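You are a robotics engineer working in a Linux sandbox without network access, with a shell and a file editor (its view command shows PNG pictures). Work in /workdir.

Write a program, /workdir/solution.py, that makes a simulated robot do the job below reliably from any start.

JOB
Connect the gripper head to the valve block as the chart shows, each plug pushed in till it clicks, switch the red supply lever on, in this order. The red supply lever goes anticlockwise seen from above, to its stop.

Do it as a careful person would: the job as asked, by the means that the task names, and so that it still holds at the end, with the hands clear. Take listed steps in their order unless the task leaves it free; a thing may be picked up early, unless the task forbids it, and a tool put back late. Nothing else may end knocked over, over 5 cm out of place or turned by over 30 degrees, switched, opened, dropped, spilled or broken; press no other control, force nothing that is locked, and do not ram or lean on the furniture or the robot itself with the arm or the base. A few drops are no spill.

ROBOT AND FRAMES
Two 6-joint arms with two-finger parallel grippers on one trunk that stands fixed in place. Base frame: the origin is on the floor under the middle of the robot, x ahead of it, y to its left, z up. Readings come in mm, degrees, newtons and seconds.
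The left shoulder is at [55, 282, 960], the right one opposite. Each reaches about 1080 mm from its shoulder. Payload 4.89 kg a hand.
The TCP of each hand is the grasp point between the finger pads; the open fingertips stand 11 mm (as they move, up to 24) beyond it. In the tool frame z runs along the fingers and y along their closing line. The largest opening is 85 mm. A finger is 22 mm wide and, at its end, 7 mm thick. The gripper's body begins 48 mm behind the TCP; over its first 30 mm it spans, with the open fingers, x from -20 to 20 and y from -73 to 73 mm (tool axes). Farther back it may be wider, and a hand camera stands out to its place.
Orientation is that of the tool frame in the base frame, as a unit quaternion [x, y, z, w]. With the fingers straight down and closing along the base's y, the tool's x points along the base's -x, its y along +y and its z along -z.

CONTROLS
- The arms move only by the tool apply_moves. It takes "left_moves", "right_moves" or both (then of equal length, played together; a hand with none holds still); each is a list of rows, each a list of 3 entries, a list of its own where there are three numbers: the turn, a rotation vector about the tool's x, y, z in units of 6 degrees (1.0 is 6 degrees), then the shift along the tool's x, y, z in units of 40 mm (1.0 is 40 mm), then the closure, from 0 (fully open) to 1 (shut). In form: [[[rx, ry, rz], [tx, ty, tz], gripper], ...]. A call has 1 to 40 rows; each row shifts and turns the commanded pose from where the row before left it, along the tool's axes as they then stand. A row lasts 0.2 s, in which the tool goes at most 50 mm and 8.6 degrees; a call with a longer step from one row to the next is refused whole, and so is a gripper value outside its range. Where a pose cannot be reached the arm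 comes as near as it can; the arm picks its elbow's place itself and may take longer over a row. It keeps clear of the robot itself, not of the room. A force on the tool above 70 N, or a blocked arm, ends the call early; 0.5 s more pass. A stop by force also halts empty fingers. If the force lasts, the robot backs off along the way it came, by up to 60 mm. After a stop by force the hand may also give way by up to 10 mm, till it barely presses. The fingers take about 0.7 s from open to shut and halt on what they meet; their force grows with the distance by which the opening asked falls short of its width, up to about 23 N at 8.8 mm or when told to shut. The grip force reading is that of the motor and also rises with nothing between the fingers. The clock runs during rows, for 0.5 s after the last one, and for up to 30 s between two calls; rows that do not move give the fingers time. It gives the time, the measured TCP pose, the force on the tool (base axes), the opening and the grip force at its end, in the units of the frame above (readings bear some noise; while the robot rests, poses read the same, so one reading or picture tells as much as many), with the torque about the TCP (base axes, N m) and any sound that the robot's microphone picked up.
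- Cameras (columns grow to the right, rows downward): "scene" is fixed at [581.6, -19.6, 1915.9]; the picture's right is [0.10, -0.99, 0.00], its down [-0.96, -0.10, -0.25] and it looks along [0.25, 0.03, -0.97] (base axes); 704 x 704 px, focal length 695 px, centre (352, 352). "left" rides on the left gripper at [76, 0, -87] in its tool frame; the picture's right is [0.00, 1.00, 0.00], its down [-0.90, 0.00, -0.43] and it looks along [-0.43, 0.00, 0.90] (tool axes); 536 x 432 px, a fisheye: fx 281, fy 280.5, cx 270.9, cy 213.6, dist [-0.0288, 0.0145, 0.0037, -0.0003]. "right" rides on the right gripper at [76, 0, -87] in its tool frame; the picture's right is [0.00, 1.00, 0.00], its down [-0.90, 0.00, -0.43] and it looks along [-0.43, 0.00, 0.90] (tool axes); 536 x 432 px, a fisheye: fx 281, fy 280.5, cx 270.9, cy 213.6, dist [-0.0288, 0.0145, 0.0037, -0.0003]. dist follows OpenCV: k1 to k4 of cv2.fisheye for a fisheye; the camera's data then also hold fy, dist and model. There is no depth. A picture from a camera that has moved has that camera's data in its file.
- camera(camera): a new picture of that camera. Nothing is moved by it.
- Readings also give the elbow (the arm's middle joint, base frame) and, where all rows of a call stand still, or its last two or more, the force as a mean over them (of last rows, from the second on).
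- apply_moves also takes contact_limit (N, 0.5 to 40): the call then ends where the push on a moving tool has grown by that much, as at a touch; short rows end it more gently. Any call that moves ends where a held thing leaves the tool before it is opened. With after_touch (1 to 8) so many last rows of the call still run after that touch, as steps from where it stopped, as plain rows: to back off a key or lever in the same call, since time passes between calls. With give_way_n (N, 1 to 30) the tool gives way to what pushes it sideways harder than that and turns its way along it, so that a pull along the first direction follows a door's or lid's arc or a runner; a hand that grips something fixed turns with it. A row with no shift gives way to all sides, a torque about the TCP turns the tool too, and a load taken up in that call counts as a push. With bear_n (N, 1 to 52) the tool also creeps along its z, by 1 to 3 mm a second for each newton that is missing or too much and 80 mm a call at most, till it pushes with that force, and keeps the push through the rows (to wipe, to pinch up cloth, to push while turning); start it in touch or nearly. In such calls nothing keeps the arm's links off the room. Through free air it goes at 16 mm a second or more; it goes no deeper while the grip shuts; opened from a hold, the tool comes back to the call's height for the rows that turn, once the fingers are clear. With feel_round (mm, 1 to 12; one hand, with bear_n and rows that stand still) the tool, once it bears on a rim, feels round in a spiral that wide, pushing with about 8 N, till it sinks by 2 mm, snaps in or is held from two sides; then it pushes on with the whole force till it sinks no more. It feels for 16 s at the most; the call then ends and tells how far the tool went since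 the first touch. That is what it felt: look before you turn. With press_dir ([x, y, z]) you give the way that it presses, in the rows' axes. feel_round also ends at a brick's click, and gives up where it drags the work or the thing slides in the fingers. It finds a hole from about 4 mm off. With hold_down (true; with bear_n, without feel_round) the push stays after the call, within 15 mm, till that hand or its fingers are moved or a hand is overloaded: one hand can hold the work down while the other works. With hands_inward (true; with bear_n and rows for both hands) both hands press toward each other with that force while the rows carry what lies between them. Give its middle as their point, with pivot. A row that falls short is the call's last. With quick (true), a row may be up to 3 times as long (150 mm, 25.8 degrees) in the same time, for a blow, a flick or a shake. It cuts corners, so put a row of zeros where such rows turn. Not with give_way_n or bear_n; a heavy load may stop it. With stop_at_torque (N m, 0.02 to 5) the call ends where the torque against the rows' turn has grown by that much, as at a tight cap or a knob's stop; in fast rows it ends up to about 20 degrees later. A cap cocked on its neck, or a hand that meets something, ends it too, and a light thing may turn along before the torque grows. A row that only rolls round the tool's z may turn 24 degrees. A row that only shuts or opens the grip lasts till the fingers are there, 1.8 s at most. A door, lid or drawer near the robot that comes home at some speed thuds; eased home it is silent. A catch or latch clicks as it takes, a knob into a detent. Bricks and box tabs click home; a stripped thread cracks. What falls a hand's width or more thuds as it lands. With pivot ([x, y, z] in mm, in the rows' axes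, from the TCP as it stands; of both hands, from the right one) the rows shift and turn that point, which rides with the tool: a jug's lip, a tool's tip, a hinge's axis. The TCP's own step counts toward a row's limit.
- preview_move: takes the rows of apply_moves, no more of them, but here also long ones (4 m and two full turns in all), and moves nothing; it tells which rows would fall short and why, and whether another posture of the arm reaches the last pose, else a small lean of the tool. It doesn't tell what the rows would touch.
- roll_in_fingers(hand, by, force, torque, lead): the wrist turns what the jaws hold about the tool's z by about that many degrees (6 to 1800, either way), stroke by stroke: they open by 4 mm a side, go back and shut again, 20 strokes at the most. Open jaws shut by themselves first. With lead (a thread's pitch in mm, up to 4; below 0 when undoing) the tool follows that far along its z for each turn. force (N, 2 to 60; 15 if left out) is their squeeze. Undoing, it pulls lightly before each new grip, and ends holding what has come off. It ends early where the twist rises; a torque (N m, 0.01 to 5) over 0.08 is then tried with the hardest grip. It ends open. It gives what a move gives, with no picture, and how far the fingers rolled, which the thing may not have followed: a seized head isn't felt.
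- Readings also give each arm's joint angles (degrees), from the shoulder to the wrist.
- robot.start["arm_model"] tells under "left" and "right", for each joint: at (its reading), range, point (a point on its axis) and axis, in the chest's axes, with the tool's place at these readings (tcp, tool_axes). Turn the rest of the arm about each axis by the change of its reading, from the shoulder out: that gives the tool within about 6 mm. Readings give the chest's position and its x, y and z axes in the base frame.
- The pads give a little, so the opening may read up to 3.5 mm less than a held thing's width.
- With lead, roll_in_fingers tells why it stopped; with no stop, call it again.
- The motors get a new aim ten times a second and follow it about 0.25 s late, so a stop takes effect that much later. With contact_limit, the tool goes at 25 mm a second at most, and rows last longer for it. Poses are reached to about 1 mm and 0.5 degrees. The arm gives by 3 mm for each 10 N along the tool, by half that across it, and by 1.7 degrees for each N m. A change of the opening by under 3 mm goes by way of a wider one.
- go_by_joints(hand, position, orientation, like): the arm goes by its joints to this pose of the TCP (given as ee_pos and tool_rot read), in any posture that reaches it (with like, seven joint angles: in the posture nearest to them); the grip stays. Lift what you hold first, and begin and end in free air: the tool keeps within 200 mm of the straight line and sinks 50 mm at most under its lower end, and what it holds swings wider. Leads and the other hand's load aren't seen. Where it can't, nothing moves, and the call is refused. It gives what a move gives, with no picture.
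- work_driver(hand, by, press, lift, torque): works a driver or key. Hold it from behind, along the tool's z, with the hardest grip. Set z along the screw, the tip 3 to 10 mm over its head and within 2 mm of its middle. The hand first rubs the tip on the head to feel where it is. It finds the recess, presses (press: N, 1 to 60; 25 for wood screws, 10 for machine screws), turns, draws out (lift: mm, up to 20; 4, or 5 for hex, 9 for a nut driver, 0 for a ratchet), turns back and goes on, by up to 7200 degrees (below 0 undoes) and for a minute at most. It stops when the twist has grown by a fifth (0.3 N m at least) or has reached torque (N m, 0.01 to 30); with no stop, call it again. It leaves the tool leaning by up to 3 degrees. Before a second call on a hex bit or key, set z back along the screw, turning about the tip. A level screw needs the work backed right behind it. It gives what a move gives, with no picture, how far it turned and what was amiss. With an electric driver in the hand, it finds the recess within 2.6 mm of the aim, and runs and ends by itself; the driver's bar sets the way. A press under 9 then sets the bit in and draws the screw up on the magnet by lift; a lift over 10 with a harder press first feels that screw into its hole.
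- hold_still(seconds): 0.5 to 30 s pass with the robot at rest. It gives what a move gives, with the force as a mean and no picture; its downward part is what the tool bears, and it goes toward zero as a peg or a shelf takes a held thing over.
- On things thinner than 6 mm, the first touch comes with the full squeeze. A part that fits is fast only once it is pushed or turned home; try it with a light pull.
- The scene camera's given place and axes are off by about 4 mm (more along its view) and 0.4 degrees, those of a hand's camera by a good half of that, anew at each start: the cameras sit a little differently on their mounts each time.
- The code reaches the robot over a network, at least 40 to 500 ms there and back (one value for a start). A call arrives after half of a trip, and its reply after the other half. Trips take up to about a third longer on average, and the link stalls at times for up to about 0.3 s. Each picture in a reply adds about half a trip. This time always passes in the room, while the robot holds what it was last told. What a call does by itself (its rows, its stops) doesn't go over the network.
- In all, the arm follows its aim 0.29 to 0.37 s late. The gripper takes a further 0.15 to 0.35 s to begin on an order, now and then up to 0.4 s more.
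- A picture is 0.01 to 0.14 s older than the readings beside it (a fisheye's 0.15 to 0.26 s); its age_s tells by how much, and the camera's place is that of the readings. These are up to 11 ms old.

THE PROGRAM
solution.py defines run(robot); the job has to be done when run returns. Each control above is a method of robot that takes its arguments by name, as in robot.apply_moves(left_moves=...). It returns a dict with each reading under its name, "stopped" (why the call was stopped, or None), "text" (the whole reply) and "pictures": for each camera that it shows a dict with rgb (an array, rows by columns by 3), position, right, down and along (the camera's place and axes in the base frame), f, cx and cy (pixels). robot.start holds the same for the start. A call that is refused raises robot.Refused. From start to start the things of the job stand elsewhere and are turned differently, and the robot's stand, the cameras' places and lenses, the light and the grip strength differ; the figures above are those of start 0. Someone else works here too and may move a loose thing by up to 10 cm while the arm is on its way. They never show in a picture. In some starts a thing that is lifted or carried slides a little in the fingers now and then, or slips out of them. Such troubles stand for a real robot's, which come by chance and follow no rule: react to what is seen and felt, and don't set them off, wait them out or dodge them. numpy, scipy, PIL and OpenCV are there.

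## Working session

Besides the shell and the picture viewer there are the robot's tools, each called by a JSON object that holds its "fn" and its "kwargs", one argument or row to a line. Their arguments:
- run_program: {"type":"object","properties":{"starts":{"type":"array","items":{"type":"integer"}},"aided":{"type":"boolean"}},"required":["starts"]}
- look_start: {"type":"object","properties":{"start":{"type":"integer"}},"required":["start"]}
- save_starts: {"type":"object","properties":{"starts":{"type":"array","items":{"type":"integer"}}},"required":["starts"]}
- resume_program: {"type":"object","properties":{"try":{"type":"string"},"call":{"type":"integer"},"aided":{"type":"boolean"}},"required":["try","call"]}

Start 0 reads:
time_s: 0.0
left_ee_pos: [492.0, 268.7, 1133.8]
left_tool_rot: [0.0, 1.0, 0.0, 0.0]
left_contact_force: [-0.3, 0.2, -0.1]
left_wrist_torque: [-0.02, 0.01, 0.02]
left_grip_width: 85.2
left_gripper_force: 0.0
left_joint angles: [2.3, -7.3, 0.0, 98.2, 90.8, 90.0, 2.3]
left_elbow: [4.7, 413.9, 1378.7]
right_ee_pos: [533.6, -171.4, 1190.7]
right_tool_rot: [0.0, 1.0, 0.0, 0.0]
right_contact_force: [-0.2, -0.1, 0.2]
right_wrist_torque: [-0.04, -0.02, 0.03]
right_grip_width: 85.3
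right_gripper_force: 0.0
right_joint angles: [13.2, 3.9, 0.0, 79.0, 82.9, 90.0, 13.2]
right_elbow: [88.5, -405.2, 1383.1]
chest position: [0.1, -0.0, 960.0]
chest axes: [[1.0, 0.0, 0.0], [0.0, 1.0, 0.0], [0.0, 0.0, 1.0]]
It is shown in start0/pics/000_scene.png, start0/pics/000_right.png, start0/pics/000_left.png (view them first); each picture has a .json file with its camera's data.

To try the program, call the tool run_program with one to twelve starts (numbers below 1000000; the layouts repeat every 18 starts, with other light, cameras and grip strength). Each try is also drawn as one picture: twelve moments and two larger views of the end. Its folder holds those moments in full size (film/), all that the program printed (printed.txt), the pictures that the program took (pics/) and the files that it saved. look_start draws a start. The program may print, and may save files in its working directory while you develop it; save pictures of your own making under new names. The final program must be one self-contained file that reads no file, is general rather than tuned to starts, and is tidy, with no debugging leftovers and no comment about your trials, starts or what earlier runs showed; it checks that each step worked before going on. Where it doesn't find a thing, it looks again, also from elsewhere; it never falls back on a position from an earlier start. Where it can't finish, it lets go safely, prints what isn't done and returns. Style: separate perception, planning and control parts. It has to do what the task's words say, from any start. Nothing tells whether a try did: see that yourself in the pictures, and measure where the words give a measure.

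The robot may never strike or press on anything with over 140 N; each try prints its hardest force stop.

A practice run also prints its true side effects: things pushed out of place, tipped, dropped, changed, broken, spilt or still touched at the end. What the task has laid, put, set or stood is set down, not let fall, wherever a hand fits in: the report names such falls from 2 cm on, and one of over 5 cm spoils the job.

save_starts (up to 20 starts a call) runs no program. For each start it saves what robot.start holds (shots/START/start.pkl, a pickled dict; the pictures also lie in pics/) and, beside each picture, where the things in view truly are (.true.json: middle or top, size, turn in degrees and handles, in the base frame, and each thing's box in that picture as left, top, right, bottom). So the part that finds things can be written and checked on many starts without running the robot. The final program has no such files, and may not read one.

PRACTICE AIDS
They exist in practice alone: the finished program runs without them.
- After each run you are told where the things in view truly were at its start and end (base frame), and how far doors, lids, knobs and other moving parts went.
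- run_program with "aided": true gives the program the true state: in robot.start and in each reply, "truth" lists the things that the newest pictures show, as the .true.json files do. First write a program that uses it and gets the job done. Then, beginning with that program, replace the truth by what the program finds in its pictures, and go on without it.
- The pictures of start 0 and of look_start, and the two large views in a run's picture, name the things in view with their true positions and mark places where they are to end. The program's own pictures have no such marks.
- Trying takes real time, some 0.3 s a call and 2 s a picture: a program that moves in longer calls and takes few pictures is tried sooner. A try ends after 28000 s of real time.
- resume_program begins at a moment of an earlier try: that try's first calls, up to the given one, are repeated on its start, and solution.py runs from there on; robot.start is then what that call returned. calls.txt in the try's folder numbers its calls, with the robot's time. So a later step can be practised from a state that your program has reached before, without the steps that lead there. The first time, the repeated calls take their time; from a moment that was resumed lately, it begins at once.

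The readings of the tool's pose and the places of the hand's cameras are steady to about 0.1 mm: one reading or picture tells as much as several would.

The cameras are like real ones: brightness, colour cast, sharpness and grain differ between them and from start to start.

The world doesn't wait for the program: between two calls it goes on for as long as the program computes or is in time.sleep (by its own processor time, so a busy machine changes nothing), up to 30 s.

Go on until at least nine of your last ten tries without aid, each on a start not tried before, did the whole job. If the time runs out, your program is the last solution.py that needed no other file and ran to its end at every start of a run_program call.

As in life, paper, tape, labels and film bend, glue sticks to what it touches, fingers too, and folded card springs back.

```bash
cd /workdir; ls -laR . | head -50; for f in start0/pics/*.json; do echo $f; cat $f; echo; done
```

```text
.:
total 16
drwxr-xr-x  4 agent agent 4096 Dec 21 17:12 .
drwxr-xr-x 22 root  root  4096 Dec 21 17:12 ..
drwxr-xr-x  2 agent agent 4096 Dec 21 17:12 pics
drwxr-xr-x  3 agent agent 4096 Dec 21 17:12 start0

./pics:
total 8
drwxr-xr-x 2 agent agent 4096 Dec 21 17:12 .
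drwxr-xr-x 4 agent agent 4096 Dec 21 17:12 ..

./start0:
total 12
drwxr-xr-x 3 agent agent 4096 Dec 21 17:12 .
drwxr-xr-x 4 agent agent 4096 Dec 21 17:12 ..
drwxr-xr-x 2 agent agent 4096 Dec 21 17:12 pics

./start0/pics:
total 1168
drwxr-xr-x 2 agent agent   4096 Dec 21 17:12 .
drwxr-xr-x 3 agent agent   4096 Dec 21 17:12 ..
-rw-r--r-- 1 agent agent    272 Jan  1  1970 000_left.json
-rw-r--r-- 1 agent agent 283527 Jan  1  1970 000_left.png
-rw-r--r-- 1 agent agent    270 Jan  1  1970 000_right.json
-rw-r--r-- 1 agent agent 294681 Jan  1  1970 000_right.png
-rw-r--r-- 1 agent agent    195 Jan  1  1970 000_scene.json
-rw-r--r-- 1 agent agent 592213 Jan  1  1970 000_scene.png
start0/pics/000_left.json
{"position": [415.7, 269.3, 1219.9], "right": [0.0007, 1.0, -0.0003], "down": [0.9022, -0.0005, 0.4313], "along": [0.4313, -0.0006, -0.9022], "f": 281.0, "cx": 270.9, "cy": 213.6, "fy": 280.5, "dist": [-0.0288, 0.0145, 0.0037, -0.0003], "model": "fisheye", "age_s": 0.175}
start0/pics/000_right.json
{"position": [458.0, -171.1, 1277.9], "right": [0.0005, 1.0, 0.0001], "down": [0.9024, -0.0005, 0.431], "along": [0.431, -0.0002, -0.9024], "f": 281.0, "cx": 270.9, "cy": 213.6, "fy": 280.5, "dist": [-0.0288, 0.0145, 0.0037, -0.0003], "model": "fisheye", "age_s": 0.166}
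start0/pics/000_scene.json
{"position": [581.6, -19.6, 1915.9], "right": [0.1022, -0.9948, 0.0], "down": [-0.9636, -0.099, -0.2484], "along": [0.2471, 0.0254, -0.9687], "f": 695.3, "cx": 352.0, "cy": 352.0, "age_s": 0.022}
```

View /workdir/start0/pics/000_scene.png

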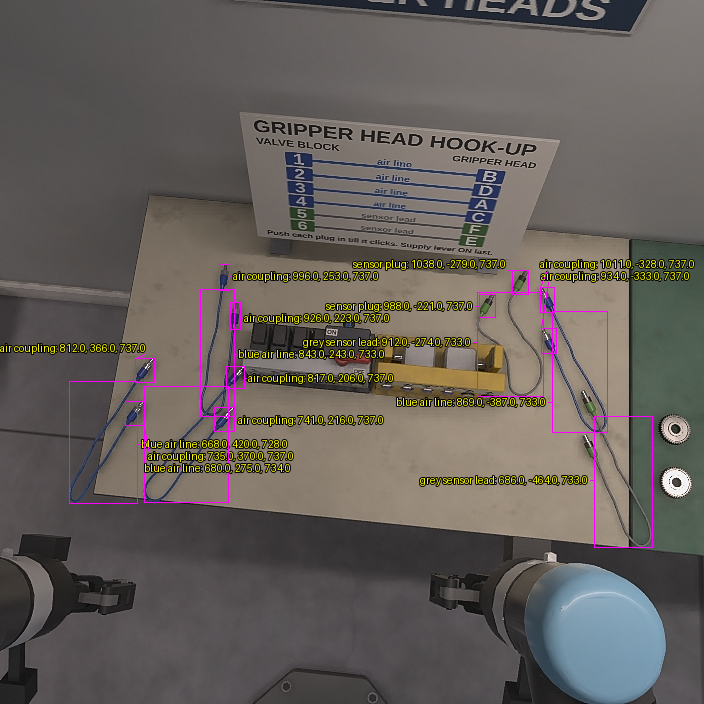

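View /workdir/start0/pics/000_right.png

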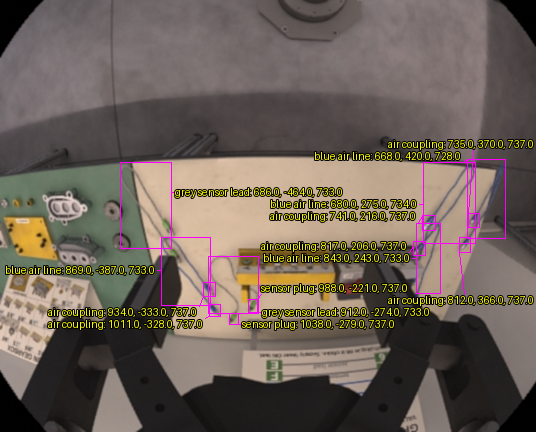

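View /workdir/start0/pics/000_left.png

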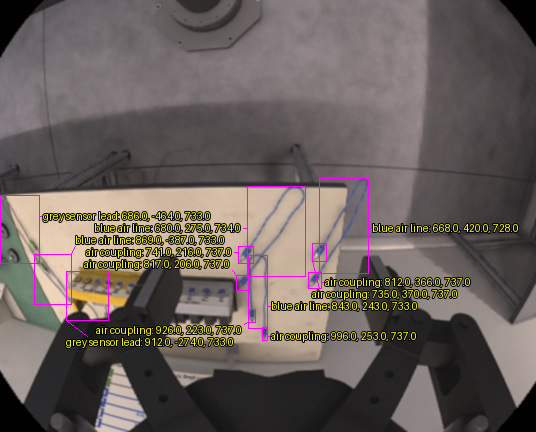

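{"fn": "save_starts", "kwargs": {
  "starts": [0,1,2,3,4,5,6,7,8,9,10,11,12,13,14,15,16,17]
}}

```text
shots/0: start.pkl, pics/000_scene.true.json, pics/000_right.true.json, pics/000_left.true.json
shots/1: start.pkl, pics/000_scene.true.json, pics/000_right.true.json, pics/000_left.true.json
shots/2: start.pkl, pics/000_scene.true.json, pics/000_right.true.json, pics/000_left.true.json
shots/3: start.pkl, pics/000_scene.true.json, pics/000_right.true.json, pics/000_left.true.json
shots/4: start.pkl, pics/000_scene.true.json, pics/000_right.true.json, pics/000_left.true.json
shots/5: start.pkl, pics/000_scene.true.json, pics/000_right.true.json, pics/000_left.true.json
shots/6: start.pkl, pics/000_scene.true.json, pics/000_right.true.json, pics/000_left.true.json
shots/7: start.pkl, pics/000_scene.true.json, pics/000_right.true.json, pics/000_left.true.json
shots/8: start.pkl, pics/000_scene.true.json, pics/000_right.true.json, pics/000_left.true.json
shots/9: start.pkl, pics/000_scene.true.json, pics/000_right.true.json, pics/000_left.true.json
shots/10: start.pkl, pics/000_scene.true.json, pics/000_right.true.json, pics/000_left.true.json
shots/11: start.pkl, pics/000_scene.true.json, pics/000_right.true.json, pics/000_left.true.json
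shots/12: start.pkl, pics/000_scene.true.json, pics/000_right.true.json, pics/000_left.true.json
shots/13: start.pkl, pics/000_scene.true.json, pics/000_right.true.json, pics/000_left.true.json
shots/14: start.pkl, pics/000_scene.true.json, pics/000_right.true.json, pics/000_left.true.json
shots/15: start.pkl, pics/000_scene.true.json, pics/000_right.true.json, pics/000_left.true.json
shots/16: start.pkl, pics/000_scene.true.json, pics/000_right.true.json, pics/000_left.true.json
shots/17: start.pkl, pics/000_scene.true.json, pics/000_right.true.json, pics/000_left.true.json
```

```bash
cd /workdir; ls -R shots | head -40; nproc; free -g; python3 -V; python3 -c "import cv2, scipy, numpy; print(cv2.__version__, scipy.__version__, numpy.__version__)"; pip list 2>/dev/null
```

```text
shots:
0
1
10
11
12
13
14
15
16
17
2
3
4
5
6
7
8
9

shots/0:
pics
start.pkl

shots/0/pics:
000_left.json
000_left.png
000_left.true.json
000_right.json
000_right.png
000_right.true.json
000_scene.json
000_scene.png
000_scene.true.json

shots/1:
pics
start.pkl

shots/1/pics:
2
               total        used        free      shared  buff/cache   available
Mem:               3           0           3           0           0           3
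Swap:              0           0           0
Python 3.13.15
4.12.0 1.16.1 2.3.5
```

```bash
cd /workdir; cat shots/0/pics/000_scene.true.json; echo; python3 -c "
import pickle
d=pickle.load(open('shots/0/start.pkl','rb'))
for k,v in d.items():
    if k=='pictures':
        for c,p in v.items(): print(c,{a:(b if a!='rgb' else b.shape) for a,b in p.items()})
    else: print(k,':',v)
"; python3 -c "
import pkgutil
print([m.name for m in pkgutil.iter_modules() if not m.name.startswith('_') and 'site-packages' in str(m.module_finder)])"; fc-list 2>/dev/null | head
```

```text
{"time_s": 0.0, "things": [{"name": "blue air line", "centre": [668.0, 420.0, 728.0], "corners": [[588.0, 464.0, 709.0], [579.0, 446.0, 722.0], [792.0, 376.0, 737.0], [792.0, 376.0, 737.0]], "top_z": 737.0, "box": [69, 381, 137, 503]}, {"name": "air coupling", "centre": [812.0, 366.0, 737.0], "size": [14.0, 14.0, 48.0], "yaw": -117.0, "tilt": 90, "foot_top_z": [727.0, 747.0], "box": [135, 358, 154, 382]}, {"name": "air coupling", "centre": [735.0, 370.0, 737.0], "size": [14.0, 14.0, 48.0], "yaw": -117.0, "tilt": 90, "foot_top_z": [727.0, 747.0], "box": [125, 401, 144, 425]}, {"name": "blue air line", "centre": [843.0, 243.0, 733.0], "corners": [[974.0, 253.0, 737.0], [749.0, 252.0, 732.0], [751.0, 229.0, 732.0], [974.0, 253.0, 737.0]], "top_z": 737.0, "box": [200, 289, 234, 416]}, {"name": "air coupling", "centre": [996.0, 253.0, 737.0], "size": [14.0, 14.0, 48.0], "yaw": -91.0, "tilt": 90, "foot_top_z": [730.0, 744.0], "box": [219, 264, 229, 290]}, {"name": "air coupling", "centre": [926.0, 223.0, 737.0], "size": [14.0, 14.0, 48.0], "yaw": -91.0, "tilt": 90, "foot_top_z": [730.0, 744.0], "box": [230, 302, 240, 329]}, {"name": "blue air line", "centre": [680.0, 275.0, 734.0], "corners": [[604.0, 331.0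, 732.0], [594.0, 310.0, 732.0], [798.0, 218.0, 738.0], [798.0, 218.0, 738.0]], "top_z": 738.0, "box": [144, 386, 228, 502]}, {"name": "air coupling", "centre": [817.0, 206.0, 737.0], "size": [14.0, 14.0, 48.0], "yaw": -122.0, "tilt": 89, "foot_top_z": [729.0, 745.0], "box": [226, 366, 244, 388]}, {"name": "air coupling", "centre": [741.0, 216.0, 737.0], "size": [14.0, 14.0, 48.0], "yaw": -121.0, "tilt": 90, "foot_top_z": [730.0, 744.0], "box": [214, 407, 234, 431]}, {"name": "blue air line", "centre": [869.0, -387.0, 733.0], "corners": [[991.0, -338.0, 737.0], [783.0, -417.0, 732.0], [796.0, -436.0, 732.0], [991.0, -338.0, 737.0]], "top_z": 737.0, "box": [552, 311, 607, 432]}, {"name": "air coupling", "centre": [934.0, -333.0, 737.0], "size": [14.0, 14.0, 48.0], "yaw": -62.0, "tilt": 90, "foot_top_z": [730.0, 744.0], "box": [541, 328, 556, 353]}, {"name": "air coupling", "centre": [1011.0, -328.0, 737.0], "size": [14.0, 14.0, 48.0], "yaw": -62.0, "tilt": 90, "foot_top_z": [730.0, 744.0], "box": [540, 287, 554, 312]}, {"name": "grey sensor lead", "centre": [912.0, -274.0, 733.0], "corners": [[964.0, -210.0, 737.0], [834.0, -281.0, 732.0], [857.0, -320.0, 732.0], [1018.0, -270.0, 737.0]], "top_z": 737.0, "box": [477, 292, 543, 396]}, {"name": "sensor plug", "centre": [988.0, -221.0, 737.0], "size": [14.0, 14.0, 48.0], "yaw": -115.0, "tilt": 90, "foot_top_z": [730.0, 744.0], "box": [479, 294, 495, 317]}, {"name": "sensor plug", "centre": [1038.0, -279.0, 737.0], "size": [14.0, 14.0, 48.0], "yaw": -115.0, "tilt": 90, "foot_top_z": [730.0, 744.0], "box": [512, 270, 528, 294]}, {"name": "grey sensor lead", "centre": [686.0, -464.0, 733.0], "corners": [[809.0, -415.0, 738.0], [600.0, -492.0, 732.0], [612.0, -511.0, 732.0], [809.0, -415.0, 738.0]], "top_z": 738.0, "box": [594,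 416, 652, 547]}]}
stopped : None
text : time_s: 0.0
left_ee_pos: [492.0, 268.7, 1133.8]
left_tool_rot: [0.0, 1.0, 0.0, 0.0]
left_contact_force: [-0.3, 0.2, -0.1]
left_wrist_torque: [-0.02, 0.01, 0.02]
left_grip_width: 85.2
left_gripper_force: 0.0
left_joint angles: [2.3, -7.3, 0.0, 98.2, 90.8, 90.0, 2.3]
left_elbow: [4.7, 413.9, 1378.7]
right_ee_pos: [533.6, -171.4, 1190.7]
right_tool_rot: [0.0, 1.0, 0.0, 0.0]
right_contact_force: [-0.2, -0.1, 0.2]
right_wrist_torque: [-0.04, -0.02, 0.03]
right_grip_width: 85.3
right_gripper_force: 0.0
right_joint angles: [13.2, 3.9, 0.0, 79.0, 82.9, 90.0, 13.2]
right_elbow: [88.5, -405.2, 1383.1]
chest position: [0.1, -0.0, 960.0]
chest axes: [[1.0, 0.0, 0.0], [0.0, 1.0, 0.0], [0.0, 0.0, 1.0]]
time_s : 0.0
left_ee_pos : [492.0, 268.7, 1133.8]
left_tool_rot : [0.0, 1.0, 0.0, 0.0]
left_contact_force : [-0.3, 0.2, -0.1]
left_wrist_torque : [-0.02, 0.01, 0.02]
left_grip_width : 85.2
left_gripper_force : 0.0
left_joint angles : [2.3, -7.3, 0.0, 98.2, 90.8, 90.0, 2.3]
left_elbow : [4.7, 413.9, 1378.7]
right_ee_pos : [533.6, -171.4, 1190.7]
right_tool_rot : [0.0, 1.0, 0.0, 0.0]
right_contact_force : [-0.2, -0.1, 0.2]
right_wrist_torque : [-0.04, -0.02, 0.03]
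right_grip_width : 85.3
right_gripper_force : 0.0
right_joint angles : [13.2, 3.9, 0.0, 79.0, 82.9, 90.0, 13.2]
right_elbow : [88.5, -405.2, 1383.1]
chest position : [0.1, -0.0, 960.0]
chest axes : [[1.0, 0.0, 0.0], [0.0, 1.0, 0.0], [0.0, 0.0, 1.0]]
scene {'position': array([ 581.6,  -19.6, 1915.9]), 'right': array([ 0.1022, -0.9948,  0.    ]), 'down': array([-0.9636, -0.099 , -0.2484]), 'along': array([ 0.2471,  0.0254, -0.9687]), 'f': 695.3, 'cx': 352.0, 'cy': 352.0, 'age_s': 0.022, 'rgb': (704, 704, 3)}
right {'position': array([ 458. , -171.1, 1277.9]), 'right': array([5.e-04, 1.e+00, 1.e-04]), 'down': array([ 9.024e-01, -5.000e-04,  4.310e-01]), 'along': array([ 4.310e-01, -2.000e-04, -9.024e-01]), 'f': 281.0, 'cx': 270.9, 'cy': 213.6, 'fy': 280.5, 'dist': array([-0.0288,  0.0145,  0.0037, -0.0003]), 'model': 'fisheye', 'age_s': 0.166, 'rgb': (432, 536, 3)}
left {'position': array([ 415.7,  269.3, 1219.9]), 'right': array([ 7.e-04,  1.e+00, -3.e-04]), 'down': array([ 9.022e-01, -5.000e-04,  4.313e-01]), 'along': array([ 4.313e-01, -6.000e-04, -9.022e-01]), 'f': 281.0, 'cx': 270.9, 'cy': 213.6, 'fy': 280.5, 'dist': array([-0.0288,  0.0145,  0.0037, -0.0003]), 'model': 'fisheye', 'age_s': 0.175, 'rgb': (432, 536, 3)}
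arm_model : {'left': {'at': [2.27, -7.35, 0.0, 98.18, 90.83, 90.0, 2.27], 'range': [[-170.0, 170.0], [-95.0, 112.0], [0.0, 0.0], [2.0, 164.0], [-66.0, 273.0], [-170.0, 170.0], [-175.0, 175.0]], 'point': [[60.0, 420.0, 0.0], [54.5, 282.1, 0.0], [54.5, 282.1, 0.0], [5.4, 415.2, 421.5], [397.1, 399.6, 415.8], [392.0, 272.7, 415.8], [491.9, 268.8, 315.8]], 'axis': [[0.0, 0.0, -1.0], [0.0396, 0.9992, 0.0], [0.0, 0.0, 0.0], [0.0396, 0.9992, 0.0], [-0.0396, -0.9992, 0.0], [0.9992, -0.0396, 0.0], [0.0, 0.0001, 1.0]], 'slides': [False, False, False, False, False, False, False], 'tcp': [491.9, 268.7, 173.8], 'tool_axes': [[-1.0, 0.0, 0.0], [0.0, 1.0, -0.0001], [0.0, -0.0001, -1.0]]}, 'right': {'at': [13.19, 3.91, 0.0, 78.96, 82.86, 89.99, 13.19], 'range': [[-170.0, 170.0], [-95.0, 112.0], [0.0, 0.0], [2.0, 164.0], [-66.0, 273.0], [-170.0, 170.0], [-175.0, 175.0]], 'point': [[60.0, -420.0, 0.0], [28.5, -285.6, 0.0], [28.5, -285.6, 0.0], [86.6, -406.6, 424.0], [465.3, -317.8, 472.7], [436.3, -194.2, 472.7], [533.7, -171.3, 372.7]], 'axis': [[0.0, 0.0, 1.0], [-0.2282, 0.9736, 0.0], [0.0, 0.0, 0.0], [-0.2282, 0.9736, 0.0], [0.2282, -0.9736, 0.0], [-0.9736, -0.2282, 0.0001], [-0.0002, 0.0002, -1.0]], 'slides': [False, False, False, False, False, False, False], 'tcp': [533.7, -171.3, 230.6], 'tool_axes': [[-1.0, 0.0, 0.0002], [0.0, 1.0, 0.0002], [-0.0002, 0.0002, -1.0]]}}
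['OpenGL', 'PIL', 'absl', 'etils', 'fsspec', 'glfw', 'importlib_resources', 'mujoco', 'numpy', 'scipy', 'typing_extensions', 'zipp']
```

View /workdir/shots/0/pics/000_scene.png

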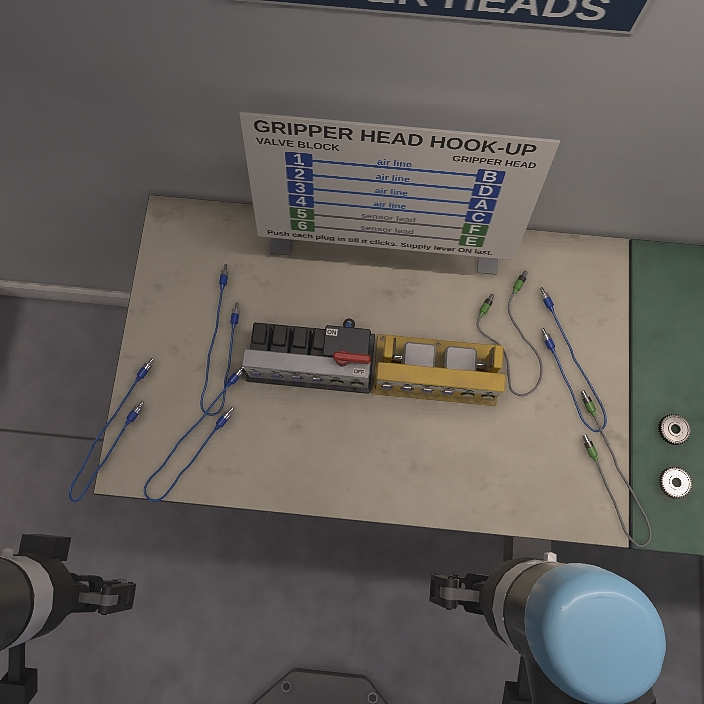

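```bash
cd /workdir; mkdir -p tmp; cat > tmp/mont.py <<'E'
import cv2, numpy as np
ims=[cv2.imread(f'shots/{i}/pics/000_scene.png') for i in range(18)]
for k in range(3):
    t=[ims[k*6+j][60:600] for j in range(6)]
    for j,x in enumerate(t): cv2.putText(x,str(k*6+j),(10,30),0,1,(0,255,255),2)
    m=np.vstack([np.hstack(t[0:2]),np.hstack(t[2:4]),np.hstack(t[4:6])])
    cv2.imwrite(f'tmp/m{k}.png',m)
cv2.imwrite('tmp/z.png',cv2.resize(ims[0][280:430,220:540],None,fx=4,fy=4,interpolation=cv2.INTER_CUBIC))
E
python3 tmp/mont.py
```

```text
(no output)
```

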